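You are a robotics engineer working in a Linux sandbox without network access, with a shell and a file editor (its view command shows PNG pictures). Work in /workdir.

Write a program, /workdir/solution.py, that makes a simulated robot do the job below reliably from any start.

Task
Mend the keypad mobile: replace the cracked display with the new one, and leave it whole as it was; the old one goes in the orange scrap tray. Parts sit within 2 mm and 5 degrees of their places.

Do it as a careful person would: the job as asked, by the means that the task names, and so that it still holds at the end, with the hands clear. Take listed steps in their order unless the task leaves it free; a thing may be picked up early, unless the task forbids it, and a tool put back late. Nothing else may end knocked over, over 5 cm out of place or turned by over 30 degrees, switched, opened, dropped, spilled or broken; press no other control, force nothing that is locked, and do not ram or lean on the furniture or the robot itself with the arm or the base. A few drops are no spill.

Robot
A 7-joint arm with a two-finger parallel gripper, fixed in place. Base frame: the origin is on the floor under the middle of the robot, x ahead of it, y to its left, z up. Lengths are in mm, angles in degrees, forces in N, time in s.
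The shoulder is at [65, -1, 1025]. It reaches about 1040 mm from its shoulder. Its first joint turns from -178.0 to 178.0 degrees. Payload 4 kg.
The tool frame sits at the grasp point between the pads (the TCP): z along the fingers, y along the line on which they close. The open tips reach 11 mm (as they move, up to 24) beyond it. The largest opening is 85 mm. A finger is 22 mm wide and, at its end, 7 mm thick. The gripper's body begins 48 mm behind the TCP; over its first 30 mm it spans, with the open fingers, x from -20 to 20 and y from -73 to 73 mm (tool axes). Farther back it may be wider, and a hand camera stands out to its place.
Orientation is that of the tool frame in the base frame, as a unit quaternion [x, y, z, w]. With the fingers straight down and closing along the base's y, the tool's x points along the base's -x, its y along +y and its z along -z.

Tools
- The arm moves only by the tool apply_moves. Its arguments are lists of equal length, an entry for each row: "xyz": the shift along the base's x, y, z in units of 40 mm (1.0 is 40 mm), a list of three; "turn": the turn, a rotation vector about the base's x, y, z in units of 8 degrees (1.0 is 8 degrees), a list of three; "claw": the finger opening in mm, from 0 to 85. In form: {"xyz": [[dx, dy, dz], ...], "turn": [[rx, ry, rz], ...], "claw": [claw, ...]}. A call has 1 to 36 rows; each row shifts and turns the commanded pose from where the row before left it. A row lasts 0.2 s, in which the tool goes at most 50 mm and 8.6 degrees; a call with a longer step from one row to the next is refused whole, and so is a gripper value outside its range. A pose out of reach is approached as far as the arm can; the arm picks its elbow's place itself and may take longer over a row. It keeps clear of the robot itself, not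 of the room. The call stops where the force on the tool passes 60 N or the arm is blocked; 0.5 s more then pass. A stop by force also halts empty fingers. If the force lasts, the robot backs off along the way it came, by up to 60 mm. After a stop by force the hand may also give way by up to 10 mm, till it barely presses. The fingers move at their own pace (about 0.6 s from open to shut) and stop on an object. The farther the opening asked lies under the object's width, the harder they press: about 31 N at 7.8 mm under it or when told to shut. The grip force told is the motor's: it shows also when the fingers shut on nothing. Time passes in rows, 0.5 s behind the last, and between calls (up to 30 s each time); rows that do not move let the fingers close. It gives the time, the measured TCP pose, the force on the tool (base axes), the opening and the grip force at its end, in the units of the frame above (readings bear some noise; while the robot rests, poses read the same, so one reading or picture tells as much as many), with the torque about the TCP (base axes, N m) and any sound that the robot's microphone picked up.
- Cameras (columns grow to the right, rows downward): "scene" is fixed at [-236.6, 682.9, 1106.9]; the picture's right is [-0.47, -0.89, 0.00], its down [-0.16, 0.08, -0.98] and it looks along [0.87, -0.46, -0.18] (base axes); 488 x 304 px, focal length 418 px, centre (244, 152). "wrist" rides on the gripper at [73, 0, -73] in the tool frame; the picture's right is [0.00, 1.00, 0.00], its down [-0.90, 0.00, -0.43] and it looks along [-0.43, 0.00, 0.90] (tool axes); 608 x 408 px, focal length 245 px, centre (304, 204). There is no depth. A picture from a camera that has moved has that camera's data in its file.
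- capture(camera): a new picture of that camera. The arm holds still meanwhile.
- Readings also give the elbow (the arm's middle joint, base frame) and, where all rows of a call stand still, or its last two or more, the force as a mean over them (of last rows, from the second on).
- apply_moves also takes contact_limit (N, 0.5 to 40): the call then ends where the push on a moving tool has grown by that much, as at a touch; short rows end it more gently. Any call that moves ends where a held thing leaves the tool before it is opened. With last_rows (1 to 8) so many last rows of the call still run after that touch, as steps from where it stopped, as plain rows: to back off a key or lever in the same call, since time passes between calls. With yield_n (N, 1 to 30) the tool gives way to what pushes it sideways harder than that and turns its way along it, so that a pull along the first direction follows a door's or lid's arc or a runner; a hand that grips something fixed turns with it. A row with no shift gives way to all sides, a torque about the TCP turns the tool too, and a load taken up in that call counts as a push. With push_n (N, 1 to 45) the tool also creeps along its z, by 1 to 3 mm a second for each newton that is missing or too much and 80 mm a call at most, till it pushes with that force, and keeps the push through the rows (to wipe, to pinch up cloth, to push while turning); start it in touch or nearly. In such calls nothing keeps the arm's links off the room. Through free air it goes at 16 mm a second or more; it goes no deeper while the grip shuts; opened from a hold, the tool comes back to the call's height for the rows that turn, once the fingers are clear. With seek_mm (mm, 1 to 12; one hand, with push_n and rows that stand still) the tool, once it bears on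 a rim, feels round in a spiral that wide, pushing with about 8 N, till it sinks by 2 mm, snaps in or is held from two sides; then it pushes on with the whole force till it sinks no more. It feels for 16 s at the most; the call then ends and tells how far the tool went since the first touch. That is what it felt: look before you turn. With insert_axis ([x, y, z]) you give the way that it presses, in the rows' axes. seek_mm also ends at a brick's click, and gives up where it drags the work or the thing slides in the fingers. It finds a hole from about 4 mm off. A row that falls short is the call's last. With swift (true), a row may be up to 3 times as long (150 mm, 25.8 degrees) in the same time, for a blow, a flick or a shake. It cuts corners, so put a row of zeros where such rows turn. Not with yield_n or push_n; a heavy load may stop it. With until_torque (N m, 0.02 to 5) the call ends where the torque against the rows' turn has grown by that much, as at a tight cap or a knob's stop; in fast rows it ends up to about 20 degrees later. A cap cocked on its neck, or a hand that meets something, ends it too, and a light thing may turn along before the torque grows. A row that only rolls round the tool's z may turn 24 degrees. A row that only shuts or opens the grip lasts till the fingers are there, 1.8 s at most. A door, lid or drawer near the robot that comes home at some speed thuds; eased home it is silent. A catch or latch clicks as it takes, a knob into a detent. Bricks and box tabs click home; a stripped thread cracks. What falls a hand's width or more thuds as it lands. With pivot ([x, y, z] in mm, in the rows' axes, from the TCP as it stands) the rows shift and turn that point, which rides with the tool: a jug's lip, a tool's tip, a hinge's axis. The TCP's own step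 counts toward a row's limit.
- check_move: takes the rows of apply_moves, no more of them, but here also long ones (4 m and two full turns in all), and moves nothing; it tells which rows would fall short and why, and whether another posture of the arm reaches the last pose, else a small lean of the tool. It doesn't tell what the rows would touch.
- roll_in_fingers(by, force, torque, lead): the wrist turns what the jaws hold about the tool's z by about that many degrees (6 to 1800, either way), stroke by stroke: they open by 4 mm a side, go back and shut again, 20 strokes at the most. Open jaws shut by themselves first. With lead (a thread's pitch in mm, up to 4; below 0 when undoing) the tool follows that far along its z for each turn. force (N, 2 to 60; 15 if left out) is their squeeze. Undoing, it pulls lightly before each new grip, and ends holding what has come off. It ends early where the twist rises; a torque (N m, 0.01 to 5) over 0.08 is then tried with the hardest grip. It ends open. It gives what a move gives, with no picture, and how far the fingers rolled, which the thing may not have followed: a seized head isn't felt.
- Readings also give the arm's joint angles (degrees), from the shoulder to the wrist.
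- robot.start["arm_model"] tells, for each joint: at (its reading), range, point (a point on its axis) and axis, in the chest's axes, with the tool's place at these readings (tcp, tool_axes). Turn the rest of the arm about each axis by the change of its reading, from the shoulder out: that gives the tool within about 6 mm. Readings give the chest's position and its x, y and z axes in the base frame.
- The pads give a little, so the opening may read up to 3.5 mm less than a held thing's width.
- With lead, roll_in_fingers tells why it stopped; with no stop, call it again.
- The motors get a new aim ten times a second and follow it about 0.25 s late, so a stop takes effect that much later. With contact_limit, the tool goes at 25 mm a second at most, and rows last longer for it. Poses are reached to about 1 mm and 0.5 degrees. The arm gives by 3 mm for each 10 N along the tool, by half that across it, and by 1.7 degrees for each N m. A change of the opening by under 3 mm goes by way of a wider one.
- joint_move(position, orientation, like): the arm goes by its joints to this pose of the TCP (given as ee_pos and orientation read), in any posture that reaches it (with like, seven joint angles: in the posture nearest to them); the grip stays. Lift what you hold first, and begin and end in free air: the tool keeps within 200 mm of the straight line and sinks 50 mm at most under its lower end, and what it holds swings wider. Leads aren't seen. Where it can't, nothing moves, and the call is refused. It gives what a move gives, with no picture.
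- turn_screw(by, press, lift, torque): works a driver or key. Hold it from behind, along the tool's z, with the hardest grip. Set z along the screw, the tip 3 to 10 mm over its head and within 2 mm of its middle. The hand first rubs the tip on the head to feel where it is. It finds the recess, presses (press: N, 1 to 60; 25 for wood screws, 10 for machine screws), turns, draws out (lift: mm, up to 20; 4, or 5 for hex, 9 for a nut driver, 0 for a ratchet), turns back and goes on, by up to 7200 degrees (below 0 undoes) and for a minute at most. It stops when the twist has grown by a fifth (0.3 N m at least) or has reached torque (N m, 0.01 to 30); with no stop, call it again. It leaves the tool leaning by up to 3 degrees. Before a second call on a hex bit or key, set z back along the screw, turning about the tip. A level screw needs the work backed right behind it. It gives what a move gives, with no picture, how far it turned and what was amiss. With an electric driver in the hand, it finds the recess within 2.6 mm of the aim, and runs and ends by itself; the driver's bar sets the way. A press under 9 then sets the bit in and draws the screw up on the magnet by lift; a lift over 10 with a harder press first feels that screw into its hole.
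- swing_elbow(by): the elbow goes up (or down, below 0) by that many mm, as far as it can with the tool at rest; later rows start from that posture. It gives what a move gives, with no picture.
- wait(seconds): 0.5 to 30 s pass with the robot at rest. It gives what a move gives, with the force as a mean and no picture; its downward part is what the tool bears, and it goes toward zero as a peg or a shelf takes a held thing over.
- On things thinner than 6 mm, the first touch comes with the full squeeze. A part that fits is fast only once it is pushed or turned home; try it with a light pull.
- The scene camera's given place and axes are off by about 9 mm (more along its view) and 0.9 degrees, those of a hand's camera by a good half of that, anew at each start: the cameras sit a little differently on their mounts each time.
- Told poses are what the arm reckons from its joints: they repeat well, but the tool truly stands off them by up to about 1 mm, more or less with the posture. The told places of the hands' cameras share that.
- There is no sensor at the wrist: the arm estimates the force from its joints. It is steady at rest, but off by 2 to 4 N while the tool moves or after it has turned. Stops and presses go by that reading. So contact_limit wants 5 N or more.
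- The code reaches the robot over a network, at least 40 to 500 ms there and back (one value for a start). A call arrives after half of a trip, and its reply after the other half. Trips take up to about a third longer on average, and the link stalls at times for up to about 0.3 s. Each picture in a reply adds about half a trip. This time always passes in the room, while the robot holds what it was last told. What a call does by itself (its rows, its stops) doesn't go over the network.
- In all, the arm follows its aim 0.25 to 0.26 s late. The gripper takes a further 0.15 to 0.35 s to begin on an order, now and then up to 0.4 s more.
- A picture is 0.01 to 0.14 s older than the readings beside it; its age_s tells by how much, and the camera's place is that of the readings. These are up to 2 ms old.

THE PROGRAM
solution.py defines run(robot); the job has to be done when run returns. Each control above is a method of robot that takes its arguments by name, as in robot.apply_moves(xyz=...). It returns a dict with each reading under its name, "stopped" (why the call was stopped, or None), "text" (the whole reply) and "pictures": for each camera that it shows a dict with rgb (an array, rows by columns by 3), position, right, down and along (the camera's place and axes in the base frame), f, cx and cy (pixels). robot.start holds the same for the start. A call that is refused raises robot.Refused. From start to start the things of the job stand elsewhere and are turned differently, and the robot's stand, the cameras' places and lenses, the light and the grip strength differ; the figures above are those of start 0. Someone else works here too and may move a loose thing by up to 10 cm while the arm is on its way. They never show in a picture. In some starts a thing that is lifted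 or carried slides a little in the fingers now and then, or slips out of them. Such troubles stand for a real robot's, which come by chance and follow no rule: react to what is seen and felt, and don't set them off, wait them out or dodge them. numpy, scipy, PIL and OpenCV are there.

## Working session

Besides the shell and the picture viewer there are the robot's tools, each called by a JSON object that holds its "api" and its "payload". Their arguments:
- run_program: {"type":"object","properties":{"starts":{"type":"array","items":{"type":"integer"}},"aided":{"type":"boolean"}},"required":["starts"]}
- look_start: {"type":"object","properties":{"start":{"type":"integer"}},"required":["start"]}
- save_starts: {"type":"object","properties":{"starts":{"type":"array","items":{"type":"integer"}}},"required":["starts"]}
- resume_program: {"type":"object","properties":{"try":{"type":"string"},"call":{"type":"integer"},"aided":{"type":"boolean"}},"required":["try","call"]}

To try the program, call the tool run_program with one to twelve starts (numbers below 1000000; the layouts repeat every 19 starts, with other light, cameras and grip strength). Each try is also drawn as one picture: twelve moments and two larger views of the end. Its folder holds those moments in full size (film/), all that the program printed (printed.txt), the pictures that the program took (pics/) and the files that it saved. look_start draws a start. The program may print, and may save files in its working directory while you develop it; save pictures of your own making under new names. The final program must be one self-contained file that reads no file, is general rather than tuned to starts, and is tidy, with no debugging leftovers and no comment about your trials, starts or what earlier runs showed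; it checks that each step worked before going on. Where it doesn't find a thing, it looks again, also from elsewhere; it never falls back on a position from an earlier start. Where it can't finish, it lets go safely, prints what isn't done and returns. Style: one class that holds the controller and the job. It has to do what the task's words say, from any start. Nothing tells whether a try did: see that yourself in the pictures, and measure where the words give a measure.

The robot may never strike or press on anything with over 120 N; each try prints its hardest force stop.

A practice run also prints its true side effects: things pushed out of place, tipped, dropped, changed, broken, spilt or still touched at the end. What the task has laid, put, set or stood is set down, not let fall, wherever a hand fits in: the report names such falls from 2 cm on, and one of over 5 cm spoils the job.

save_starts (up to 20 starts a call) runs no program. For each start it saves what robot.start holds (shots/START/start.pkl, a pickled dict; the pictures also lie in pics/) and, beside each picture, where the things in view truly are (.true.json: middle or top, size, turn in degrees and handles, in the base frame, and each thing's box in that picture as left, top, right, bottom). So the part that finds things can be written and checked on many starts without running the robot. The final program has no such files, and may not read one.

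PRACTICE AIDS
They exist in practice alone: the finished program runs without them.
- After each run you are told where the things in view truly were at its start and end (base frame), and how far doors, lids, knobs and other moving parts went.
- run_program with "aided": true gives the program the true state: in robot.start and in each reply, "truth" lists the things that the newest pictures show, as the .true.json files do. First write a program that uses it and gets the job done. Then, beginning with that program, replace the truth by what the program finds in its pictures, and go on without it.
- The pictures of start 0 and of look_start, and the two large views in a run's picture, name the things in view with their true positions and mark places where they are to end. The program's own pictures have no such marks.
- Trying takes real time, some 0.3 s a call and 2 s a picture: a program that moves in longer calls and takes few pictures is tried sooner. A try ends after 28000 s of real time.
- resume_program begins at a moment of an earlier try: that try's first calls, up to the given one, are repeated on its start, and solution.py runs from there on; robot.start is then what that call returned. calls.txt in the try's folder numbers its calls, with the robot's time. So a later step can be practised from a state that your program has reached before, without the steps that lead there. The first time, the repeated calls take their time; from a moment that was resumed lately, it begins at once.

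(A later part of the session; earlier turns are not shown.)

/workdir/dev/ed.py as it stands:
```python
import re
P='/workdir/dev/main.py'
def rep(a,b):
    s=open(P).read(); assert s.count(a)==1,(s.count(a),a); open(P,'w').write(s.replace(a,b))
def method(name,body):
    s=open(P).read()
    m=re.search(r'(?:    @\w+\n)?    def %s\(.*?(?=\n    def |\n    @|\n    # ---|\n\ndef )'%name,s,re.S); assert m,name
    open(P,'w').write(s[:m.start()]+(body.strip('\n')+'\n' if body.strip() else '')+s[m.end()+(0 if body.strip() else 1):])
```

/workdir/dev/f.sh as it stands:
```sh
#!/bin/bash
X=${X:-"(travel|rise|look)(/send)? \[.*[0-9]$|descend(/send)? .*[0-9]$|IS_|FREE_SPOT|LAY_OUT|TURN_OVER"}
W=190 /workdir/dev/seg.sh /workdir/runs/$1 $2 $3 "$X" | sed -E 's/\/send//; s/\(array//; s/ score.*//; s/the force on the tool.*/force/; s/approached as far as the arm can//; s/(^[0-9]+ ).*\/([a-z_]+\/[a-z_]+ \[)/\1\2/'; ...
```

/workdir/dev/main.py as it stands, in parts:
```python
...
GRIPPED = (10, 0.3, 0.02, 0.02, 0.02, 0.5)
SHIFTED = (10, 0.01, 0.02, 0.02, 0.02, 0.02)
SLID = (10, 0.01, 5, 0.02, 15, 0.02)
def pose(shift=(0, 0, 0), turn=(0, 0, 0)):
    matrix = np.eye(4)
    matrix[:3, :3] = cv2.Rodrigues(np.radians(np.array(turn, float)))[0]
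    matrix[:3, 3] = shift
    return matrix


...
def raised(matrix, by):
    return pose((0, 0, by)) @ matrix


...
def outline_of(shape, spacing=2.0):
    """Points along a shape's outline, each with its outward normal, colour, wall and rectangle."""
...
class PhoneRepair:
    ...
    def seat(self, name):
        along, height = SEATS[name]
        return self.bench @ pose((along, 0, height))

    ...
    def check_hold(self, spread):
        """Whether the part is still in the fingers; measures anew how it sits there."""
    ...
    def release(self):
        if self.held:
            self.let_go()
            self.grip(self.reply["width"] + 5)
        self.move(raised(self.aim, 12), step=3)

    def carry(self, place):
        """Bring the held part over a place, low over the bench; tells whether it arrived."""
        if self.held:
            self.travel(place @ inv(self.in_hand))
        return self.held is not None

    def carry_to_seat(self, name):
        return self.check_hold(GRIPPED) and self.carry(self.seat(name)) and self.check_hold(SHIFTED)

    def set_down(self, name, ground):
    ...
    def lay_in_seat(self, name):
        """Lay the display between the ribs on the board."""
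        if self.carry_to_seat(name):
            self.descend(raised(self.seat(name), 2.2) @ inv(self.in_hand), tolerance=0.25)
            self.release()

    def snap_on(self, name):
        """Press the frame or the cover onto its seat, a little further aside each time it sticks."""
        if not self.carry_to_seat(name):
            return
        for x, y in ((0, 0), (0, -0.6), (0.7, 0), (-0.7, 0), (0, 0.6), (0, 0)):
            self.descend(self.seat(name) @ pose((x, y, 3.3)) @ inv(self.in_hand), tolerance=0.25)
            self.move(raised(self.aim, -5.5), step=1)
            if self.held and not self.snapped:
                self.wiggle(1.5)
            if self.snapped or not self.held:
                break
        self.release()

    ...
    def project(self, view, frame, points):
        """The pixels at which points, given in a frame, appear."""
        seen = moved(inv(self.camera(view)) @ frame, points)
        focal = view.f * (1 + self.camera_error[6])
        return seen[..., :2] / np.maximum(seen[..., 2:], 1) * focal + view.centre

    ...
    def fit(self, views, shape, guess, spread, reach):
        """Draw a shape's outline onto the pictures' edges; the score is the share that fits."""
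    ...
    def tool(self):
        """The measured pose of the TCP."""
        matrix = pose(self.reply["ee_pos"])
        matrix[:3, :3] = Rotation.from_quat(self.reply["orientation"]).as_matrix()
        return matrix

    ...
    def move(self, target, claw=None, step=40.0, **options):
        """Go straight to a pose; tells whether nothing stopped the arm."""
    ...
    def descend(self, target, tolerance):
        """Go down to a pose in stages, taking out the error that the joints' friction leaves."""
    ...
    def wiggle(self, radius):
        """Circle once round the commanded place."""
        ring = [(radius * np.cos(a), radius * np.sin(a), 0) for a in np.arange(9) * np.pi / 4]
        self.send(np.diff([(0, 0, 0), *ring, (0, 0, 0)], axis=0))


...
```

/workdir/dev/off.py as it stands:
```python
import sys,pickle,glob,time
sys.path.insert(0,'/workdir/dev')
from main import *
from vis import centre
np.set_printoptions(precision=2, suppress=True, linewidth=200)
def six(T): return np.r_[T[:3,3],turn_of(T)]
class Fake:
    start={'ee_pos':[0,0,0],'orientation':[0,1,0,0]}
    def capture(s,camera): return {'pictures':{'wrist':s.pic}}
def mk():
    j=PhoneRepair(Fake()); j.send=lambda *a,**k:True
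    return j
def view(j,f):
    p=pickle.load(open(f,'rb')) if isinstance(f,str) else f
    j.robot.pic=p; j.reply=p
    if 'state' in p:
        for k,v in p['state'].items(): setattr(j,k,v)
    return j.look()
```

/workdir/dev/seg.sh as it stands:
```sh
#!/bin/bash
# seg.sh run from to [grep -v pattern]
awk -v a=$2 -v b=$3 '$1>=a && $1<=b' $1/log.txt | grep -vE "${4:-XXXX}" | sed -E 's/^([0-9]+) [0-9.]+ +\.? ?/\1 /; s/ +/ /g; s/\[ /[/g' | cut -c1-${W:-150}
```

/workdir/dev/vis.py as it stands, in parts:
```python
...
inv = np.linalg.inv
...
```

{"api": "run_program", "payload": {"starts": [132,135,136], "aided": true}}

```text
start 132: the program ran to its end; ended at 854 s after 624 calls; force stops 0; side effects: none; picture: runs/032_start132/film.png
truly, at the start (base frame, mm): new display middle [540.0, 389.0, 815.0], turned -28.0 degrees; keypad phone middle [435.0, 534.0, 821.0], turned -45.0 degrees; black keypad middle [416.0, 553.0, 827.0], turned -45.0 degrees; red front cover middle [435.0, 534.0, 827.0], turned -45.0 degrees; cracked display middle [453.0, 515.0, 826.0], turned -45.0 degrees; scrap top [643.0, 318.0, 804.0], turned -45.0 degrees
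truly, at the end (base frame, mm): new display middle [453.0, 516.0, 826.0], turned -45.0 degrees; keypad phone middle [435.0, 534.0, 821.0], turned -45.0 degrees; black keypad middle [416.0, 553.0, 827.0], turned -45.0 degrees; red front cover middle [435.0, 534.0, 827.0], turned -45.0 degrees; cracked display middle [640.0, 318.0, 806.0], turned -45.0 degrees; scrap top [641.0, 316.0, 804.0], turned -45.0 degrees; keypad phone leaflet middle [535.0, 653.0, 933.0], turned -46.0 degrees; display rest middle [540.0, 389.0, 806.0], turned -28.0 degrees; orange scrap tray middle [641.0, 316.0, 811.0], turned -45.0 degrees
truly, parts that move: glass cleaner trigger turns from 0 (shut) to 20 (open) degrees: -0 at the start, -0 to -0 on the way, -0 at the end
ALL DONE

start 135: the program ran to its end; ended at 1107 s after 640 calls; force stops 0; side effects: none; picture: runs/032_start135/film.png
truly, at the start (base frame, mm): new display middle [663.0, 361.0, 815.0], turned -40.0 degrees; keypad phone middle [541.0, 499.0, 821.0], turned -45.0 degrees; black keypad middle [522.0, 518.0, 827.0], turned -45.0 degrees; red front cover middle [541.0, 499.0, 827.0], turned -45.0 degrees; cracked display middle [559.0, 480.0, 826.0], turned -45.0 degrees; scrap top [750.0, 283.0, 804.0], turned -45.0 degrees
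truly, at the end (base frame, mm): new display middle [559.0, 480.0, 826.0], turned -45.0 degrees; keypad phone middle [541.0, 499.0, 821.0], turned -45.0 degrees; black keypad middle [522.0, 518.0, 827.0], turned -45.0 degrees; red front cover middle [541.0, 499.0, 827.0], turned -45.0 degrees; cracked display middle [762.0, 278.0, 806.0], turned -47.0 degrees; scrap top [750.0, 283.0, 804.0], turned -45.0 degrees; keypad phone leaflet middle [626.0, 631.0, 933.0], turned -45.0 degrees; display rest middle [663.0, 361.0, 806.0], turned -40.0 degrees; orange scrap tray middle [750.0, 283.0, 811.0], turned -45.0 degrees; screen warmer middle [820.0, 735.0, 839.0], turned 135.0 degrees
truly, parts that move: glass cleaner trigger turns from 0 (shut) to 20 (open) degrees: -0 at the start, -0 to -0 on the way, -0 at the end
ALL DONE

start 136: the program ran to its end; ended at 858 s after 626 calls; force stops 0; side effects: none; picture: runs/032_start136/film.png
truly, at the start (base frame, mm): new display middle [511.0, 380.0, 815.0], turned -21.0 degrees; keypad phone middle [400.0, 499.0, 821.0], turned -45.0 degrees; black keypad middle [380.0, 518.0, 827.0], turned -45.0 degrees; red front cover middle [400.0, 499.0, 827.0], turned -45.0 degrees; cracked display middle [418.0, 480.0, 826.0], turned -45.0 degrees; scrap top [608.0, 283.0, 804.0], turned -45.0 degrees; orange scrap tray middle [608.0, 283.0, 811.0], turned -45.0 degrees; display rest middle [511.0, 380.0, 806.0], turned -21.0 degrees; keypad phone leaflet middle [512.0, 611.0, 933.0], turned -45.0 degrees
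truly, at the end (base frame, mm): new display middle [418.0, 480.0, 826.0], turned -45.0 degrees; keypad phone middle [400.0, 499.0, 821.0], turned -45.0 degrees; black keypad middle [380.0, 518.0, 827.0], turned -45.0 degrees; red front cover middle [400.0, 499.0, 827.0], turned -45.0 degrees; cracked display middle [609.0, 285.0, 806.0], turned -45.0 degrees; scrap top [610.0, 284.0, 804.0], turned -45.0 degrees; keypad phone leaflet middle [512.0, 611.0, 933.0], turned -45.0 degrees; display rest middle [511.0, 380.0, 806.0], turned -21.0 degrees; orange scrap tray middle [610.0, 284.0, 811.0], turned -45.0 degrees; screen warmer middle [679.0, 735.0, 839.0], turned 135.0 degrees
truly, parts that move: glass cleaner trigger turns from 0 (shut) to 20 (open) degrees: -0 at the start, -0 to -0 on the way, -0 at the end
ALL DONE
```

```bash
cd /workdir && for d in runs/02[4-5]* runs/03[12]*; do n=$(grep -c "TRUE leaflet" $d/log.txt); if [ $n -gt 1 ]; then echo $d; grep "TRUE leaflet" $d/log.txt | cut -c1-90| head -4; fi; done
```

```text
runs/024_start11
37 55.6       TRUE leaflet [ 13.8 153.4 133.6] yaw 1.0 tilt 0 [800.0, 1065.0]
188 327.3       TRUE leaflet [ 13.8 160.5 133.6] yaw -1.0 tilt 0 [800.0, 1065.0]
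runs/025_start115
36 44.5       TRUE leaflet [ -0.7 159.0 133.4] yaw 0.0 tilt 0 [800.0, 1065.0]
228 342.9       TRUE leaflet [ -0.0 165.3 133.4] yaw 2.0 tilt 0 [800.0, 1065.0]
runs/031_start131
45 55.7       TRUE leaflet [ -0.2 159.0 133.2] yaw 0.0 tilt 0 [800.0, 1065.0]
676 939.5       TRUE leaflet [  1.2 161.9 133.2] yaw -1.0 tilt 0 [800.0, 1065.0]
```

```bash
cd /workdir && cp dev/main.py dev/main_v9.py && cat dev/main.py dev/log.py > solution.py; awk 'length>118{print FILENAME": "FNR": "length}' dev/main.py; cat dev/sum.py
```

```text
import sys,re
for r in sys.argv[1:]:
    o=[]
    for l in open(r+'/log.txt'):
        n=l.split()[0]
        if m:=re.search(r'PICK (\w+).* -> (\w)',l): o.append(f"{n}:{m[1][:3]}{'+' if m[2]=='T' else '-MISS'}")
        elif m:=re.search(r'DROP (\w+).* (\d+) of',l): o.append(f'\n   {n}:DROP-{m[1][:3]}@{m[2]}')
        elif 'left the' in l: o.append(n+':SLIP@'+l.split()[3].split('/',1)[-1])
        elif 'out of reach' in l: o.append(n+':REACH')
        elif m:=re.search(r'(DETECT\S*) ?(\w*).* -> None',l): o.append(n+':LOST')
        elif m:=re.search(r'(DRAG|NUDGE|TURN_OVER|LAY_OUT)',l): o.append(n+':'+m[1])
        elif re.search(r'\. make_fast \[',l): o.append(n+':PRESS')
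        if m:=re.search(r'heard: ([a-z, ]*)',l): o.append(m[1].strip()+('~' if 'wiggle' in l else ''))
    print(r.split('/')[-1],' '.join(o))
```

{"api": "run_program", "payload": {"starts": [140,141,142,143,144,145,146,147,148,149,150,151], "aided": true}}

```text
start 140: the program ran to its end; ended at 405 s after 305 calls; force stops 0; side effects: none; picture: runs/033_start140/film.png
truly, at the start (base frame, mm): new display middle [557.0, 363.0, 815.0], turned -38.0 degrees; keypad phone middle [470.0, 499.0, 821.0], turned -45.0 degrees; black keypad middle [451.0, 518.0, 827.0], turned -45.0 degrees; red front cover middle [470.0, 499.0, 827.0], turned -45.0 degrees; cracked display middle [489.0, 480.0, 826.0], turned -45.0 degrees; scrap top [679.0, 283.0, 804.0], turned -45.0 degrees
truly, at the end (base frame, mm): new display middle [488.0, 480.0, 826.0], turned -45.0 degrees; keypad phone middle [470.0, 499.0, 821.0], turned -45.0 degrees; black keypad middle [451.0, 518.0, 827.0], turned -45.0 degrees; red front cover middle [470.0, 499.0, 827.0], turned -45.0 degrees; cracked display middle [678.0, 284.0, 806.0], turned -45.0 degrees; scrap top [678.0, 282.0, 804.0], turned -45.0 degrees; keypad phone leaflet middle [582.0, 611.0, 933.0], turned -45.0 degrees; display rest middle [557.0, 363.0, 806.0], turned -38.0 degrees; orange scrap tray middle [678.0, 282.0, 811.0], turned -45.0 degrees; screen warmer middle [750.0, 735.0, 839.0], turned 135.0 degrees; warmer plug middle [827.0, 445.0, 844.0], turned 135.0 degrees; warmer cord middle [860.0, 547.0, 817.0]
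The display is replaced and the phone is closed.

start 141: the program ran to its end; ended at 360 s after 310 calls; force stops 0; side effects: none; picture: runs/033_start141/film.png
truly, at the start (base frame, mm): new display middle [485.0, 356.0, 815.0], turned -57.0 degrees; keypad phone middle [400.0, 499.0, 821.0], turned -45.0 degrees; black keypad middle [380.0, 518.0, 827.0], turned -45.0 degrees; red front cover middle [400.0, 499.0, 827.0], turned -45.0 degrees; cracked display middle [418.0, 480.0, 826.0], turned -45.0 degrees; scrap top [608.0, 283.0, 804.0], turned -45.0 degrees; display rest middle [485.0, 356.0, 806.0], turned -57.0 degrees; keypad phone leaflet middle [507.0, 604.0, 933.0], turned -47.0 degrees
truly, at the end (base frame, mm): new display middle [418.0, 480.0, 826.0], turned -45.0 degrees; keypad phone middle [400.0, 499.0, 821.0], turned -45.0 degrees; black keypad middle [380.0, 518.0, 827.0], turned -45.0 degrees; red front cover middle [400.0, 499.0, 827.0], turned -45.0 degrees; cracked display middle [605.0, 282.0, 806.0], turned -45.0 degrees; scrap top [606.0, 281.0, 804.0], turned -45.0 degrees; keypad phone leaflet middle [507.0, 604.0, 933.0], turned -47.0 degrees; display rest middle [485.0, 356.0, 806.0], turned -57.0 degrees; orange scrap tray middle [606.0, 281.0, 811.0], turned -45.0 degrees; screen warmer middle [679.0, 735.0, 839.0], turned 135.0 degrees; warmer plug middle [757.0, 445.0, 844.0], turned 135.0 degrees; warmer cord middle [789.0, 547.0, 817.0]
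truly, parts that move: glass cleaner trigger turns from 0 (shut) to 20 (open) degrees: -0 at the start, -0 to -0 on the way, -0 at the end
The display is replaced and the phone is closed.

start 142: the program ran to its end; ended at 334 s after 303 calls; force stops 0; side effects: none; picture: runs/033_start142/film.png
truly, at the start (base frame, mm): new display middle [449.0, 253.0, 815.0], turned -34.0 degrees; keypad phone middle [364.0, 392.0, 821.0], turned -45.0 degrees; black keypad middle [345.0, 412.0, 827.0], turned -45.0 degrees; red front cover middle [364.0, 392.0, 827.0], turned -45.0 degrees; cracked display middle [383.0, 374.0, 826.0], turned -45.0 degrees; scrap top [573.0, 177.0, 804.0], turned -45.0 degrees; display rest middle [449.0, 253.0, 806.0], turned -34.0 degrees; orange scrap tray middle [573.0, 177.0, 811.0], turned -45.0 degrees; keypad phone leaflet middle [476.0, 505.0, 933.0], turned -45.0 degrees; warmer plug middle [721.0, 339.0, 844.0], turned 135.0 degrees; glass cleaner trigger middle [837.0, 263.0, 1025.0], turned to -0.0 degrees (shut 0.0, open 20.0); warmer cord middle [753.0, 441.0, 817.0]; glass cleaner middle [870.0, 247.0, 935.0], turned -25.0 degrees
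truly, at the end (base frame, mm): new display middle [383.0, 374.0, 826.0], turned -45.0 degrees; keypad phone middle [364.0, 392.0, 821.0], turned -45.0 degrees; black keypad middle [345.0, 412.0, 827.0], turned -45.0 degrees; red front cover middle [364.0, 392.0, 827.0], turned -45.0 degrees; cracked display middle [572.0, 178.0, 806.0], turned -45.0 degrees; scrap top [573.0, 177.0, 804.0], turned -45.0 degrees; keypad phone leaflet middle [476.0, 505.0, 933.0], turned -45.0 degrees; display rest middle [449.0, 253.0, 806.0], turned -34.0 degrees; orange scrap tray middle [573.0, 177.0, 811.0], turned -45.0 degrees; screen warmer middle [643.0, 629.0, 839.0], turned 135.0 degrees
truly, parts that move: glass cleaner trigger turns from 0 (shut) to 20 (open) degrees: -0 at the start, -0 to -0 on the way, -0 at the end
The display is replaced and the phone is closed.

start 143: the program ran to its end; ended at 323 s after 297 calls; force stops 0; side effects: none; picture: runs/033_start143/film.png
truly, at the start (base frame, mm): new display middle [533.0, 409.0, 815.0], turned -24.0 degrees; keypad phone middle [435.0, 534.0, 821.0], turned -45.0 degrees; black keypad middle [416.0, 553.0, 827.0], turned -45.0 degrees; red front cover middle [435.0, 534.0, 827.0], turned -45.0 degrees; cracked display middle [453.0, 515.0, 826.0], turned -45.0 degrees; scrap top [643.0, 318.0, 804.0], turned -45.0 degrees
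truly, at the end (base frame, mm): new display middle [453.0, 515.0, 826.0], turned -45.0 degrees; keypad phone middle [435.0, 534.0, 821.0], turned -45.0 degrees; black keypad middle [416.0, 553.0, 827.0], turned -45.0 degrees; red front cover middle [435.0, 534.0, 827.0], turned -45.0 degrees; cracked display middle [642.0, 319.0, 806.0], turned -45.0 degrees; scrap top [643.0, 317.0, 804.0], turned -45.0 degrees; keypad phone leaflet middle [547.0, 646.0, 933.0], turned -45.0 degrees; display rest middle [533.0, 409.0, 806.0], turned -24.0 degrees; orange scrap tray middle [643.0, 317.0, 811.0], turned -45.0 degrees; screen warmer middle [714.0, 771.0, 839.0], turned 135.0 degrees
truly, parts that move: glass cleaner trigger turns from 0 (shut) to 20 (open) degrees: -0 at the start, -0 to -0 on the way, -0 at the end
The display is replaced and the phone is closed.

start 144: the program ran to its end; ended at 419 s after 380 calls; force stops 0; side effects: none; picture: runs/033_start144/film.png
truly, at the start (base frame, mm): new display middle [493.0, 364.0, 815.0], turned -57.0 degrees; keypad phone middle [400.0, 499.0, 821.0], turned -45.0 degrees; black keypad middle [380.0, 518.0, 827.0], turned -45.0 degrees; red front cover middle [400.0, 499.0, 827.0], turned -45.0 degrees; cracked display middle [418.0, 480.0, 826.0], turned -45.0 degrees; scrap top [608.0, 283.0, 804.0], turned -45.0 degrees
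truly, at the end (base frame, mm): new display middle [418.0, 480.0, 826.0], turned -45.0 degrees; keypad phone middle [400.0, 499.0, 821.0], turned -45.0 degrees; black keypad middle [380.0, 518.0, 827.0], turned -45.0 degrees; red front cover middle [400.0, 499.0, 827.0], turned -45.0 degrees; cracked display middle [606.0, 284.0, 806.0], turned -45.0 degrees; scrap top [607.0, 282.0, 804.0], turned -45.0 degrees; keypad phone leaflet middle [517.0, 598.0, 933.0], turned -44.0 degrees; display rest middle [493.0, 364.0, 806.0], turned -57.0 degrees; orange scrap tray middle [607.0, 282.0, 811.0], turned -45.0 degrees; screen warmer middle [679.0, 735.0, 839.0], turned 135.0 degrees
truly, parts that move: glass cleaner trigger turns from 0 (shut) to 20 (open) degrees: -0 at the start, -0 to -0 on the way, -0 at the end
The display is replaced and the phone is closed.

start 145: the program ran to its end; ended at 435 s after 300 calls; force stops 0; side effects: none; picture: runs/033_start145/film.png
truly, at the start (base frame, mm): new display middle [506.0, 226.0, 815.0], turned -73.0 degrees; keypad phone middle [400.0, 357.0, 821.0], turned -45.0 degrees; black keypad middle [380.0, 376.0, 827.0], turned -45.0 degrees; red front cover middle [400.0, 357.0, 827.0], turned -45.0 degrees; cracked display middle [418.0, 339.0, 826.0], turned -45.0 degrees; scrap top [608.0, 141.0, 804.0], turned -45.0 degrees
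truly, at the end (base frame, mm): new display middle [418.0, 339.0, 826.0], turned -45.0 degrees; keypad phone middle [400.0, 357.0, 821.0], turned -45.0 degrees; black keypad middle [380.0, 376.0, 827.0], turned -45.0 degrees; red front cover middle [400.0, 357.0, 827.0], turned -45.0 degrees; cracked display middle [608.0, 146.0, 806.0], turned -45.0 degrees; scrap top [611.0, 144.0, 804.0], turned -45.0 degrees; keypad phone leaflet middle [506.0, 469.0, 933.0], turned -46.0 degrees; display rest middle [506.0, 226.0, 806.0], turned -73.0 degrees; orange scrap tray middle [611.0, 144.0, 811.0], turned -45.0 degrees; screen warmer middle [679.0, 594.0, 839.0], turned 135.0 degrees; warmer plug middle [757.0, 304.0, 844.0], turned 135.0 degrees; warmer cord middle [789.0, 405.0, 817.0]
The display is replaced and the phone is closed.

start 146: the program ran to its end; ended at 521 s after 358 calls; force stops 0; side effects: none; picture: runs/033_start146/film.png
truly, at the start (base frame, mm): new display middle [547.0, 343.0, 815.0], turned -68.0 degrees; keypad phone middle [435.0, 463.0, 821.0], turned -45.0 degrees; black keypad middle [416.0, 482.0, 827.0], turned -45.0 degrees; red front cover middle [435.0, 463.0, 827.0], turned -45.0 degrees; cracked display middle [453.0, 445.0, 826.0], turned -45.0 degrees; scrap top [643.0, 247.0, 804.0], turned -45.0 degrees; orange scrap tray middle [643.0, 247.0, 811.0], turned -45.0 degrees; display rest middle [547.0, 343.0, 806.0], turned -68.0 degrees
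truly, at the end (base frame, mm): new display middle [453.0, 445.0, 826.0], turned -45.0 degrees; keypad phone middle [435.0, 463.0, 821.0], turned -45.0 degrees; black keypad middle [416.0, 482.0, 827.0], turned -45.0 degrees; red front cover middle [435.0, 463.0, 827.0], turned -45.0 degrees; cracked display middle [642.0, 247.0, 806.0], turned -45.0 degrees; scrap top [644.0, 247.0, 804.0], turned -45.0 degrees; keypad phone leaflet middle [552.0, 578.0, 933.0], turned -46.0 degrees; display rest middle [547.0, 343.0, 806.0], turned -68.0 degrees; orange scrap tray middle [644.0, 247.0, 811.0], turned -45.0 degrees; warmer plug middle [792.0, 410.0, 844.0], turned 135.0 degrees
truly, parts that move: glass cleaner trigger turns from 0 (shut) to 20 (open) degrees: -0 at the start, -0 to -0 on the way, -0 at the end
The display is replaced and the phone is closed.

start 147: the program ran to its end; ended at 368 s after 303 calls; force stops 0; side effects: none; picture: runs/033_start147/film.png
truly, at the start (base frame, mm): new display middle [512.0, 298.0, 815.0], turned -55.0 degrees; keypad phone middle [400.0, 428.0, 821.0], turned -45.0 degrees; black keypad middle [380.0, 447.0, 827.0], turned -45.0 degrees; red front cover middle [400.0, 428.0, 827.0], turned -45.0 degrees; cracked display middle [418.0, 409.0, 826.0], turned -45.0 degrees; scrap top [608.0, 212.0, 804.0], turned -45.0 degrees; orange scrap tray middle [608.0, 212.0, 811.0], turned -45.0 degrees; display rest middle [512.0, 298.0, 806.0], turned -55.0 degrees
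truly, at the end (base frame, mm): new display middle [418.0, 409.0, 826.0], turned -45.0 degrees; keypad phone middle [400.0, 428.0, 821.0], turned -45.0 degrees; black keypad middle [380.0, 447.0, 827.0], turned -45.0 degrees; red front cover middle [400.0, 428.0, 827.0], turned -45.0 degrees; cracked display middle [608.0, 215.0, 806.0], turned -44.0 degrees; scrap top [609.0, 213.0, 804.0], turned -45.0 degrees; keypad phone leaflet middle [512.0, 540.0, 933.0], turned -45.0 degrees; display rest middle [512.0, 298.0, 806.0], turned -55.0 degrees; orange scrap tray middle [609.0, 213.0, 811.0], turned -45.0 degrees
truly, parts that move: glass cleaner trigger turns from 0 (shut) to 20 (open) degrees: -0 at the start, -0 to -0 on the way, -0 at the end
The display is replaced and the phone is closed.

start 148: the program ran to its end; ended at 326 s after 299 calls; force stops 0; side effects: none; picture: runs/033_start148/film.png
truly, at the start (base frame, mm): new display middle [544.0, 298.0, 815.0], turned -45.0 degrees; keypad phone middle [470.0, 428.0, 821.0], turned -45.0 degrees; black keypad middle [451.0, 447.0, 827.0], turned -45.0 degrees; red front cover middle [470.0, 428.0, 827.0], turned -45.0 degrees; cracked display middle [489.0, 409.0, 826.0], turned -45.0 degrees; scrap top [679.0, 212.0, 804.0], turned -45.0 degrees; display rest middle [544.0, 298.0, 806.0], turned -45.0 degrees; keypad phone leaflet middle [577.0, 536.0, 933.0], turned -44.0 degrees; orange scrap tray middle [679.0, 212.0, 811.0], turned -45.0 degrees
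truly, at the end (base frame, mm): new display middle [489.0, 410.0, 826.0], turned -45.0 degrees; keypad phone middle [470.0, 428.0, 821.0], turned -45.0 degrees; black keypad middle [451.0, 447.0, 827.0], turned -45.0 degrees; red front cover middle [470.0, 428.0, 827.0], turned -45.0 degrees; cracked display middle [678.0, 213.0, 806.0], turned -45.0 degrees; scrap top [678.0, 211.0, 804.0], turned -45.0 degrees; keypad phone leaflet middle [577.0, 536.0, 933.0], turned -44.0 degrees; display rest middle [544.0, 298.0, 806.0], turned -45.0 degrees; orange scrap tray middle [678.0, 211.0, 811.0], turned -45.0 degrees; screen warmer middle [750.0, 665.0, 839.0], turned 135.0 degrees; warmer plug middle [827.0, 375.0, 844.0], turned 135.0 degrees; warmer cord middle [860.0, 476.0, 817.0]
truly, parts that move: glass cleaner trigger turns from 0 (shut) to 20 (open) degrees: -0 at the start, -0 to -0 on the way, -0 at the end
The display is replaced and the phone is closed.

start 149: the program ran to its end; ended at 449 s after 373 calls; force stops 0; side effects: none; picture: runs/033_start149/film.png
truly, at the start (base frame, mm): new display middle [412.0, 378.0, 815.0], turned -72.0 degrees; keypad phone middle [329.0, 499.0, 821.0], turned -45.0 degrees; black keypad middle [310.0, 518.0, 827.0], turned -45.0 degrees; red front cover middle [329.0, 499.0, 827.0], turned -45.0 degrees; cracked display middle [347.0, 480.0, 826.0], turned -45.0 degrees; scrap top [537.0, 283.0, 804.0], turned -45.0 degrees; orange scrap tray middle [537.0, 283.0, 811.0], turned -45.0 degrees; display rest middle [412.0, 378.0, 806.0], turned -72.0 degrees
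truly, at the end (base frame, mm): new display middle [347.0, 480.0, 826.0], turned -45.0 degrees; keypad phone middle [329.0, 499.0, 821.0], turned -45.0 degrees; black keypad middle [310.0, 518.0, 827.0], turned -45.0 degrees; red front cover middle [329.0, 499.0, 827.0], turned -45.0 degrees; cracked display middle [538.0, 285.0, 806.0], turned -45.0 degrees; scrap top [540.0, 285.0, 804.0], turned -45.0 degrees; keypad phone leaflet middle [426.0, 614.0, 933.0], turned -45.0 degrees; display rest middle [412.0, 378.0, 806.0], turned -72.0 degrees; orange scrap tray middle [540.0, 285.0, 811.0], turned -45.0 degrees; screen warmer middle [608.0, 735.0, 839.0], turned 135.0 degrees
truly, parts that move: glass cleaner trigger turns from 0 (shut) to 20 (open) degrees: -0 at the start, -0 to -0 on the way, -0 at the end
The display is replaced and the phone is closed.

start 150: the program ran to its end; ended at 396 s after 318 calls; force stops 0; side effects: none; picture: runs/033_start150/film.png
truly, at the start (base frame, mm): new display middle [637.0, 261.0, 815.0], turned -43.0 degrees; keypad phone middle [541.0, 428.0, 821.0], turned -45.0 degrees; black keypad middle [522.0, 447.0, 827.0], turned -45.0 degrees; red front cover middle [541.0, 428.0, 827.0], turned -45.0 degrees; cracked display middle [559.0, 409.0, 826.0], turned -45.0 degrees; scrap top [750.0, 212.0, 804.0], turned -45.0 degrees
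truly, at the end (base frame, mm): new display middle [559.0, 410.0, 826.0], turned -45.0 degrees; keypad phone middle [541.0, 428.0, 821.0], turned -45.0 degrees; black keypad middle [522.0, 447.0, 827.0], turned -45.0 degrees; red front cover middle [541.0, 428.0, 827.0], turned -45.0 degrees; cracked display middle [749.0, 213.0, 806.0], turned -45.0 degrees; scrap top [752.0, 214.0, 804.0], turned -45.0 degrees; keypad phone leaflet middle [653.0, 540.0, 933.0], turned -45.0 degrees; display rest middle [637.0, 261.0, 806.0], turned -43.0 degrees; orange scrap tray middle [752.0, 214.0, 811.0], turned -45.0 degrees; screen warmer middle [820.0, 665.0, 839.0], turned 135.0 degrees; warmer plug middle [898.0, 375.0, 844.0], turned 135.0 degrees; warmer cord middle [930.0, 476.0, 817.0]
The display is replaced and the phone is closed.

start 151: the program ran to its end; ended at 390 s after 364 calls; force stops 0; side effects: none; picture: runs/033_start151/film.png
truly, at the start (base frame, mm): new display middle [540.0, 389.0, 815.0], turned -28.0 degrees; keypad phone middle [435.0, 534.0, 821.0], turned -45.0 degrees; black keypad middle [416.0, 553.0, 827.0], turned -45.0 degrees; red front cover middle [435.0, 534.0, 827.0], turned -45.0 degrees; cracked display middle [453.0, 515.0, 826.0], turned -45.0 degrees; scrap top [643.0, 318.0, 804.0], turned -45.0 degrees
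truly, at the end (base frame, mm): new display middle [453.0, 515.0, 826.0], turned -45.0 degrees; keypad phone middle [435.0, 534.0, 821.0], turned -45.0 degrees; black keypad middle [416.0, 553.0, 827.0], turned -45.0 degrees; red front cover middle [435.0, 534.0, 827.0], turned -45.0 degrees; cracked display middle [642.0, 319.0, 806.0], turned -46.0 degrees; scrap top [643.0, 317.0, 804.0], turned -45.0 degrees; keypad phone leaflet middle [535.0, 653.0, 933.0], turned -46.0 degrees; display rest middle [540.0, 389.0, 806.0], turned -28.0 degrees; orange scrap tray middle [643.0, 317.0, 811.0], turned -45.0 degrees
truly, parts that move: glass cleaner trigger turns from 0 (shut) to 20 (open) degrees: -0 at the start, -0 to -0 on the way, -0 at the end
The display is replaced and the phone is closed.
```

```bash
cd /workdir && python dev/sum.py runs/033* | cut -c1-330; grep -E "put_in_tray" runs/033_start145/log.txt | sed -E 's/\/send//; s/the force on the tool.*/force/; s/(^[0-9]+ ).*\/([a-z_]+\/[a-z_]+ \[)/\1\2/; s/ +/ /g' | cut -c1-140
```

```text
033_start140 pop 77:cov+ pop 111:fra+ 140:cra+ 176:new+ 213:fra+ snap 271:cov+ snap
033_start141 pop 77:cov+ pop 110:fra+ 139:cra+ 175:new+ 219:fra+ snap 271:cov+ snap
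033_start142 pop 76:cov+ pop 109:fra+ 139:cra+ 174:new+ 211:fra+ snap 260:cov+ snap
033_start143 pop 78:cov+ pop 113:fra+ 142:cra+ 178:new+ 211:fra+ snap~ 263:cov+ snap
033_start144 pop 77:cov+ pop 112:fra+ 113:SLIP@set_down/carry/travel 136:fra+ 165:cra+ 166:SLIP@close_in/inspect/travel 193:cra+ 228:new+ 260:fra-MISS 284:fra+ snap 338:cov+ snap
033_start145 pop 76:cov+ pop 110:fra+ 139:cra+ 175:new+ 213:fra+ snap 262:cov+ snap
033_start146 pop 80:cov+ pop 113:fra+ 147:cra+ 148:SLIP@close_in/inspect/travel 175:cra+ 213:new+ 252:fra-MISS 269:fra+ snap 322:cov+ snap
033_start147 pop 81:cov+ pop 115:fra+ 144:cra+ 179:new+ 215:fra+ snap~ 268:cov+ snap
033_start148 pop 79:cov+ pop 112:fra+ 143:cra+ 178:new+ 213:fra+ snap~ 264:cov+ snap
033_start149 pop 81:cov+ pop 114:fra+ 143:cra+ 178:new+ 211:fra+ 214:SLIP@carry_to_seat/carry/travel 238:fra+ snap 334:cov+ snap
033_start150 pop 86:cov+ pop 123:fra+ 153:cra+ 189:new+ 222:fra+ snap~ 262:LOST 283:cov+ snap
033_start151 pop 77:cov+ pop 111:fra+ 140:cra+ 175:new+ 207:fra+ snap 323:cov+ snap
146 carry/travel [296.8 -5.7 59.5 0.1 0.0 -0.4] F [-1.6 1.5 -1.2] w 34.0 12.6
147 set_down/descend [297.5 -5.6 34.1 0.1 0.0 -0.4] F [-1.3 0.5 3.2] w 34.0 12.9
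148 set_down/descend [296.6 -4.8 33.3 0.1 0.0 0.1] F [-1.3 -0.4 1.8] w 34.0 13.2
149 set_down/touch [296.8 -4.9 27.8 0.1 0.0 0.1] F [ 1.1 -0.2 0.9] w 34.0 13.1 stopped in row 6: force
150 set_down/touch [296.8 -4.8 27.7 0.1 0.0 0.1] F [ 0.8 -1.0 3.0] w 34.0 12.9
151 release/grip [296.8 -4.6 26.6 0.1 0.0 0.1] F [ 1.2 -0.5 1.9] w 39.7 0.3
152 set_down/release [297.1 -4.5 38.3 0.2 0.1 0.1] F [ 2.0 0.4 -1.4] w 39.2 0.0
```

View /workdir/runs/033_start145/film.png

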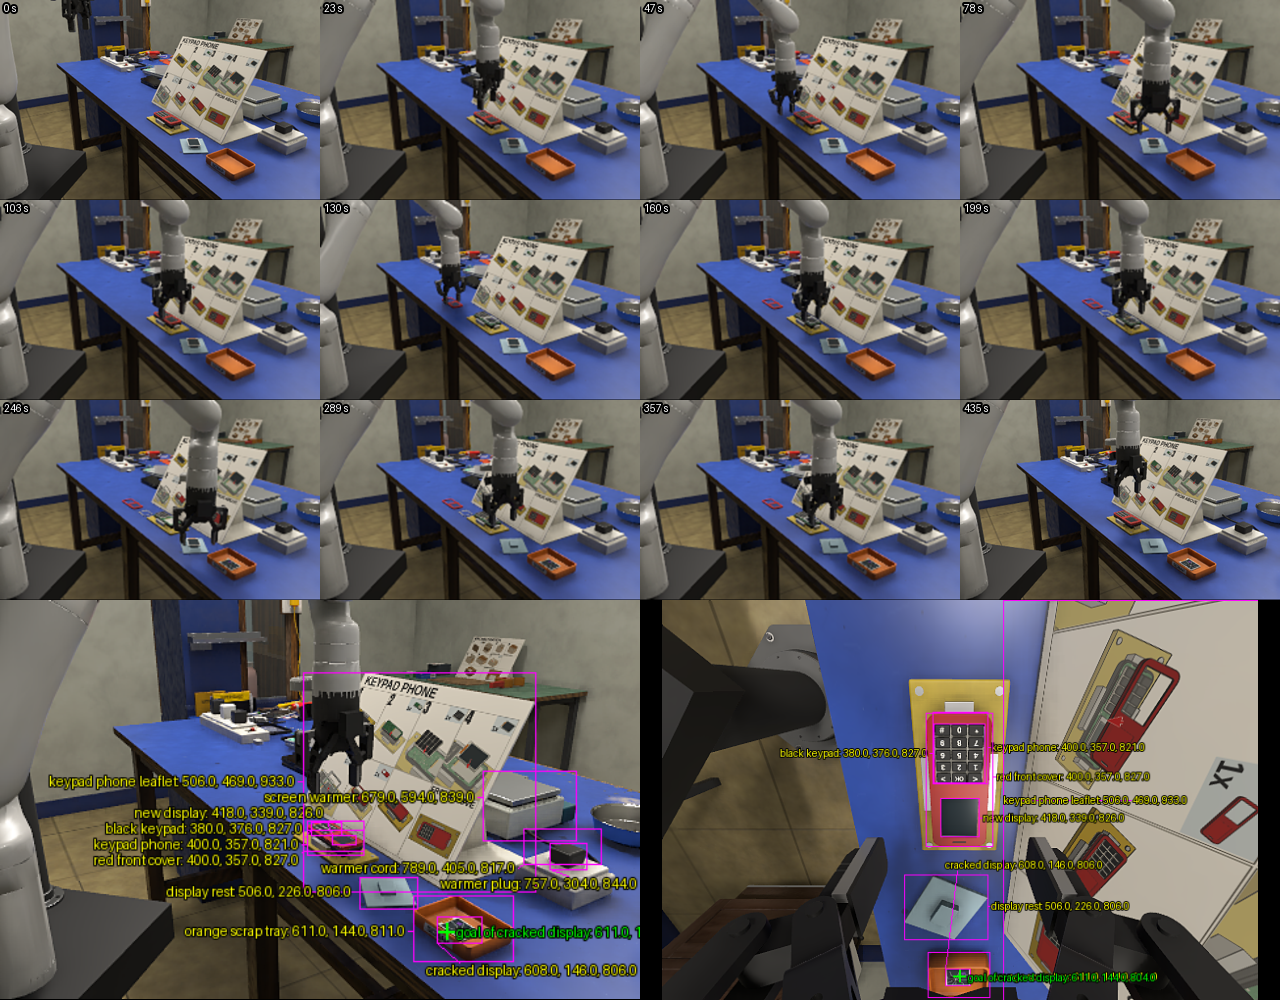

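```bash
cd /workdir && for s in 145 149 141; do grep "TRUE tray" runs/033_start$s/log.txt | cut -c1-70; echo; done; for s in 149 151; do grep -E "TRUE (cover|frame)|DETECT (cover|frame)|MAKE_FAST" runs/033_start$s/log.txt | sed -E 's/\(array//; s/ score.*//' | awk '$1>240'| cut -c1-110; done; dev/f.sh 033_start146 238 256 | cut -c1-130
```

```text
36 53.1       TRUE tray [299.7  -5.0  11.8] yaw 0.0 tilt 0 [800.0, 822
156 239.5       TRUE tray [299.7  -0.7  11.8] yaw 0.0 tilt 0 [800.0, 8

40 44.5       TRUE tray [299.4  -4.1  10.9] yaw 0.0 tilt 0 [800.0, 822
160 197.4       TRUE tray [300.0  -0.5  10.9] yaw 0.0 tilt 0 [800.0, 8

36 42.6       TRUE tray [299.7  -4.8  11.2] yaw 0.0 tilt 0 [800.0, 822
156 188.7       TRUE tray [299.7  -7.6  11.2] yaw 0.0 tilt 0 [800.0, 8

243 300.1       TRUE frame [21.5 -1.2 39.9] yaw 0.0 tilt 1 [839.0, 842.0]
304 375.3       TRUE frame [25.7  0.2 27.9] yaw 0.0 tilt 0 [827.0, 830.0]
307 377.5 DETECT frame -> ([26.1,  0.2, 28.5,  1.0,  3.1, -0.2]), 'frame', 0.57)
316 387.3       TRUE frame [25.7  0.2 26.9] yaw 0.0 tilt 0 [825.0, 828.0]
319 389.5 DETECT frame -> ([26.1,  0.1, 28.6,  0.8, -0.1, -0.1]), 'frame', 0.82)
319 389.5 MAKE_FAST frame -> True
325 395.9 DETECT cover -> ([-240.8,  -15.6,    6.0,    0.3,    0.2,   -0.0]), 'cover', 0.83)
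325 395.9 MAKE_FAST cover -> False
336 409.1       TRUE cover [-245.1  -15.3   41.9] yaw 0.0 tilt 0 [839.0, 845.0]
339 413.7       TRUE cover [-4.7  0.9 41.9] yaw 0.0 tilt 0 [839.0, 845.0]
351 427.2       TRUE cover [-0.5  0.9 26.9] yaw 0.0 tilt 0 [824.0, 830.0]
354 429.2 DETECT cover -> ([ 0.1,  0.0, 29.8,  0.4,  0.0, -0.2]), 'cover', 0.95)
369 445.4 DETECT cover -> ([ 0.1, -0.1, 30.0,  0.3, -0.1, -0.2]), 'cover', 0.86)
369 445.4 MAKE_FAST cover -> True
291 318.8       TRUE frame [26.6 -0.6 28.1] yaw -1.0 tilt 0 [827.0, 830.0]
294 320.8 DETECT frame -> ([26.4,  0.2, 28.5, -0.8,  3.5, -0.9]), 'frame', 0.68)
303 330.8       TRUE frame [26.6 -0.6 27.1] yaw -1.0 tilt 0 [825.0, 828.0]
306 332.8 DETECT frame -> ([26.2,  0.1, 27.9, -0.4, -0.5, -0.9]), 'frame', 0.83)
306 332.8 MAKE_FAST frame -> True
312 337.9 DETECT cover -> ([-239.5,  -39.5,    5.5,    0.0,    0.2,   -0.0]), 'cover', 0.94)
312 337.9 MAKE_FAST cover -> False
325 351.8       TRUE cover [-239.1  -39.8   43.1] yaw 0.0 tilt 0 [840.0, 846.0]
328 356.4       TRUE cover [-0.3 -0.7 43.1] yaw 0.0 tilt 0 [840.0, 846.0]
345 373.1       TRUE cover [ 0.4  0.0 27.1] yaw 0.0 tilt 0 [824.0, 830.0]
348 374.9 DETECT cover -> ([-0.1, -0.0, 29.9,  0.8,  0.0,  0.1]), 'cover', 0.91)
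360 386.6 DETECT cover -> ([ 0.2,  0.1, 29.7,  0.4,  0.0,  0.1]), 'cover', 0.95)
360 386.6 MAKE_FAST cover -> True
240 TRUE frame [-124.2 34.4 1.1] yaw 7.0 tilt 0 [800.0, 803.0]
243 DETECT frame -> ([-124.8, 35.1, 2.8, 1.0, -1.0, 6.8]), 'frame', 0.85)
249 DETECT frame -> ([-125.3, 34.8, 3.4, 1.1, -0.6, 7.1]), 'frame', 0.93)
249 MAKE_FAST frame -> False
249 PLAN_GRASP frame -> [-125.1 34.9 21.2 -11.1 179.7 0.0]
251 pick/descend [-124.2 34.6 31.0 0.1 -0.2 7.0] F [1.3 -0.1 2.7] w 44.3 0.0 stopped in row 7: force
252 pick/grip [-124.2 34.7 31.1 0.1 -0.2 7.0] F [1.0 0.0 2.3] w 47.2 0.0
252 PICK frame -> False
256 TRUE leaflet [0.6 159.9 133.1] yaw 0.0 tilt 0 [800.0, 1065.0]
```

```bash
cd /workdir && dev/f.sh 033_start151 200 240 | cut -c1-130; dev/f.sh 033_start149 233 262 | cut -c1-130
```

```text
203 mount_frame/pick [-124.8 -14.7 21.7 -0.0 -0.3 -0.3] F [-1.3 -0.9 1.5] w 44.4 0.1
204 pick/grip [-125.4 -14.5 23.0 0.0 -0.1 -0.1] F [-1.6 -1.2 3.9] w 37.1 11.3
205 mount_frame/pick [-124.2 -14.8 29.2 0.0 -0.1 -0.2] F [-2.2 -1.4 0.7] w 37.1 11.1
207 PICK frame -> True
209 TRUE frame [-125.4 -16.0 38.1] yaw 0.0 tilt 0 [836.0, 839.0]
209 CHECK_HOLD -> True in hand [0.7 -0.1 -20.2 0.0 -0.0 0.0]
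212 TRUE frame [25.2 -0.6 38.1] yaw 0.0 tilt 0 [837.0, 840.0]
212 CHECK_HOLD -> True in hand [1.9 -0.1 -22.7 0.0 -2.3 0.0]
227 mount_frame/snap_on [25.1 -0.1 50.9 0.2 1.9 -0.2] F [-0.6 -0.6 5.4] w 37.1 11.1
228 snap_on/wiggle [25.3 0.2 50.9 0.4 1.8 -0.2] F [0.7 1.6 3.7] w 36.8 11.2
235 mount_frame/snap_on [24.6 -0.1 50.8 0.2 1.9 0.3] F [1.9 -1.9 4.3] w 36.8 11.3
236 snap_on/wiggle [25.5 0.6 50.9 0.1 2.0 -0.2] F [2.5 -1.5 3.9] w 36.8 11.2
240 mount_frame/snap_on [25.8 0.1 50.9 0.1 2.0 -0.2] F [-0.6 0.6 4.4] w 36.8 11.6

234 mount_frame/pick [-95.8 -12.5 26.2 0.5 -13.4 -2.5] F [0.4 0.4 -0.7] w 44.3 0.1
235 pick/grip [-95.8 -12.5 26.4 0.5 -13.4 -2.5] F [1.6 -0.1 -0.7] w 36.7 13.8
236 mount_frame/pick [-95.8 -12.1 34.2 0.5 -13.4 -2.6] F [0.3 1.0 -2.3] w 36.7 13.5
238 PICK frame -> True
240 TRUE frame [-95.2 -12.1 39.9] yaw -3.0 tilt 1 [839.0, 842.0]
240 CHECK_HOLD -> True in hand [0.7 -0.7 -18.2 0.0 -0.0 -0.1]
243 TRUE frame [21.5 -1.2 39.9] yaw 0.0 tilt 1 [839.0, 842.0]
243 CHECK_HOLD -> True in hand [0.6 -0.7 -18.2 0.0 -0.0 -0.1]
248 mount_frame/snap_on [25.4 0.9 47.2 -0.2 -0.1 0.2] F [1.3 1.3 7.7] w 36.7 13.4
249 snap_on/wiggle [25.4 0.9 47.1 0.0 0.0 0.2] F [1.1 -0.1 8.5] w 36.7 13.9
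253 mount_frame/snap_on [25.5 0.2 46.9 0.0 0.0 0.2] F [1.8 -1.1 5.0] w 36.7 13.0
254 snap_on/wiggle [25.5 0.1 46.9 0.0 0.0 0.4] F [1.0 -2.5 5.3] w 36.7 13.5
```

```bash
cd /workdir/dev && cat > t31.py <<'EOF'
from off import *
for f in ('033_start149/p_243_check_hold.pkl','033_start151/p_212_check_hold.pkl'):
    j=mk(); v=view(j,'/workdir/runs/'+f); e=j.tool@j.in_hand
    b=j.fit([v],j.held,e,SHIFTED,3); print(f,round(b.score,2),six(inv(e)@b.pose))
    o=sorted([j.fit([v],j.held,e@pose((s,0,0),(0,p,0)),SLID,4) for s in range(-12,13,3) for p in (-16,-8,0,8,16)],key=lambda f:-f.score)
    for x in o[:5]: print('  ',round(x.score,2),six(inv(e)@x.pose))
    o=sorted([j.fit([v],j.held,e@pose((s,0,0)),SHIFTED,3) for s in range(-12,13,2)],key=lambda f:-f.score)
    for x in o[:4]: print('  S',round(x.score,2),six(inv(e)@x.pose))
    im=cv2.resize(np.uint8(j.robot.pic['rgb']),None,fx=4,fy=4,interpolation=cv2.INTER_CUBIC)
    for p in j.project(v,b.pose,outline_of('frame').points): cv2.circle(im,tuple(int(k) for k in (p+0.5)*4),1,(255,0,255),-1)
    cv2.imwrite('/tmp/h%s.png'%f[9:12],im[700:1250,930:1500,::-1])
cv2.imwrite('/tmp/h.png',np.hstack([cv2.imread('/tmp/h149.png'),cv2.imread('/tmp/h151.png')]))
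EOF
python t31.py
```

```text
033_start149/p_243_check_hold.pkl 0.69 [-0.09  0.    0.    0.   -0.   -0.  ]
   0.72 [-0.13  0.   -0.21  0.   -1.01 -0.  ]
   0.7 [-6.18  0.   -0.21  0.    0.48  0.  ]
   0.69 [-2.37  0.    0.29  0.   -6.07  0.  ]
   0.69 [-5.28  0.   -0.05  0.   -6.74  0.  ]
   0.68 [-3.4   0.   -0.01  0.   14.54 -0.  ]
  S 0.69 [-0.09  0.    0.    0.   -0.   -0.  ]
  S 0.68 [-6.31  0.   -0.    0.    0.    0.  ]
  S 0.66 [-9.66  0.    0.    0.   -0.    0.  ]
  S 0.61 [-3.1  0.  -0.   0.  -0.   0. ]
033_start151/p_212_check_hold.pkl 0.56 [-0.39  0.    0.    0.   -0.    0.  ]
   0.68 [ 1.29  0.   -2.51  0.   -2.3   0.  ]
   0.66 [-5.14 -0.   -2.88 -0.    2.39 -0.  ]
   0.63 [-0.29 -0.   -2.26 -0.    5.16 -0.  ]
   0.63 [-9.2   0.   -2.44  0.   -8.88  0.  ]
   0.63 [-7.33 -0.   -3.06  0.   -4.44  0.  ]
  S 0.6 [-8.45  0.   -0.    0.    0.    0.  ]
  S 0.56 [-0.39  0.    0.    0.   -0.    0.  ]
  S 0.56 [-0.39  0.    0.    0.   -0.    0.  ]
  S 0.55 [-10.06   0.     0.     0.    -0.     0.  ]
```

View /tmp/h.png

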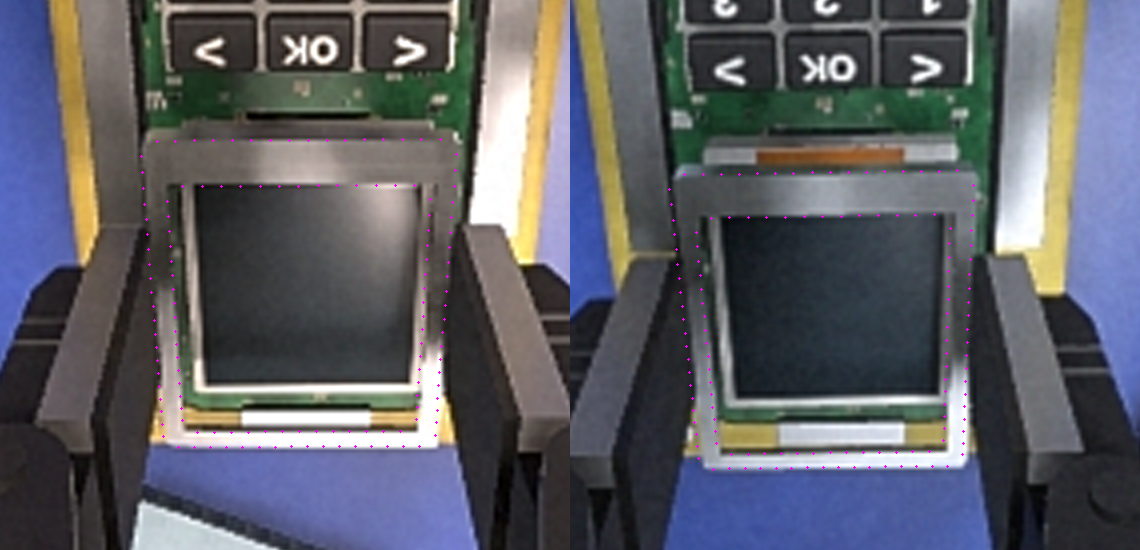

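```bash
cd /workdir/dev && cat > e.py <<'EOF'
from ed import *
method('carry_to_seat','''    def carry_to_seat(self, name):
        return self.carry(self.seat(name)) and self.check_hold(SHIFTED)
''')
rep('''        if self.carry_to_seat(name):
            self.descend(raised(self.seat(name), 2.2)''','''        if self.check_hold(GRIPPED) and self.carry_to_seat(name):
            self.descend(raised(self.seat(name), 2.2)''')
method('snap_on','''    def snap_on(self, name):
        """Press the frame or the cover onto its seat; if it sticks, look again and press a little aside."""
        self.check_hold(GRIPPED)
        for x, y, depth in ((0, 0, 5.5), (0, -0.6, 6.5), (0.7, 0, 7), (-0.7, 0, 7), (0, 0.6, 7)):
            if self.snapped or not self.carry_to_seat(name):
                break
            self.descend(self.seat(name) @ pose((x, y, 3.3)) @ inv(self.in_hand), tolerance=0.25)
            self.move(raised(self.aim, -depth), step=1)
            if self.held and not self.snapped:
                self.wiggle(1.5)
        self.release()
''')
EOF
python e.py; cd ..; cat dev/main.py dev/log.py > solution.py; python -c "import solution"; sed -n '/def make_fast/,/def is_aside/p' dev/main.py | head -3
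```

```text
    def make_fast(self, name):
        """Press a part that lies on its seat home; tells whether it then sits flush and latched."""
        if not self.is_seated(name, slack=2.5):
```

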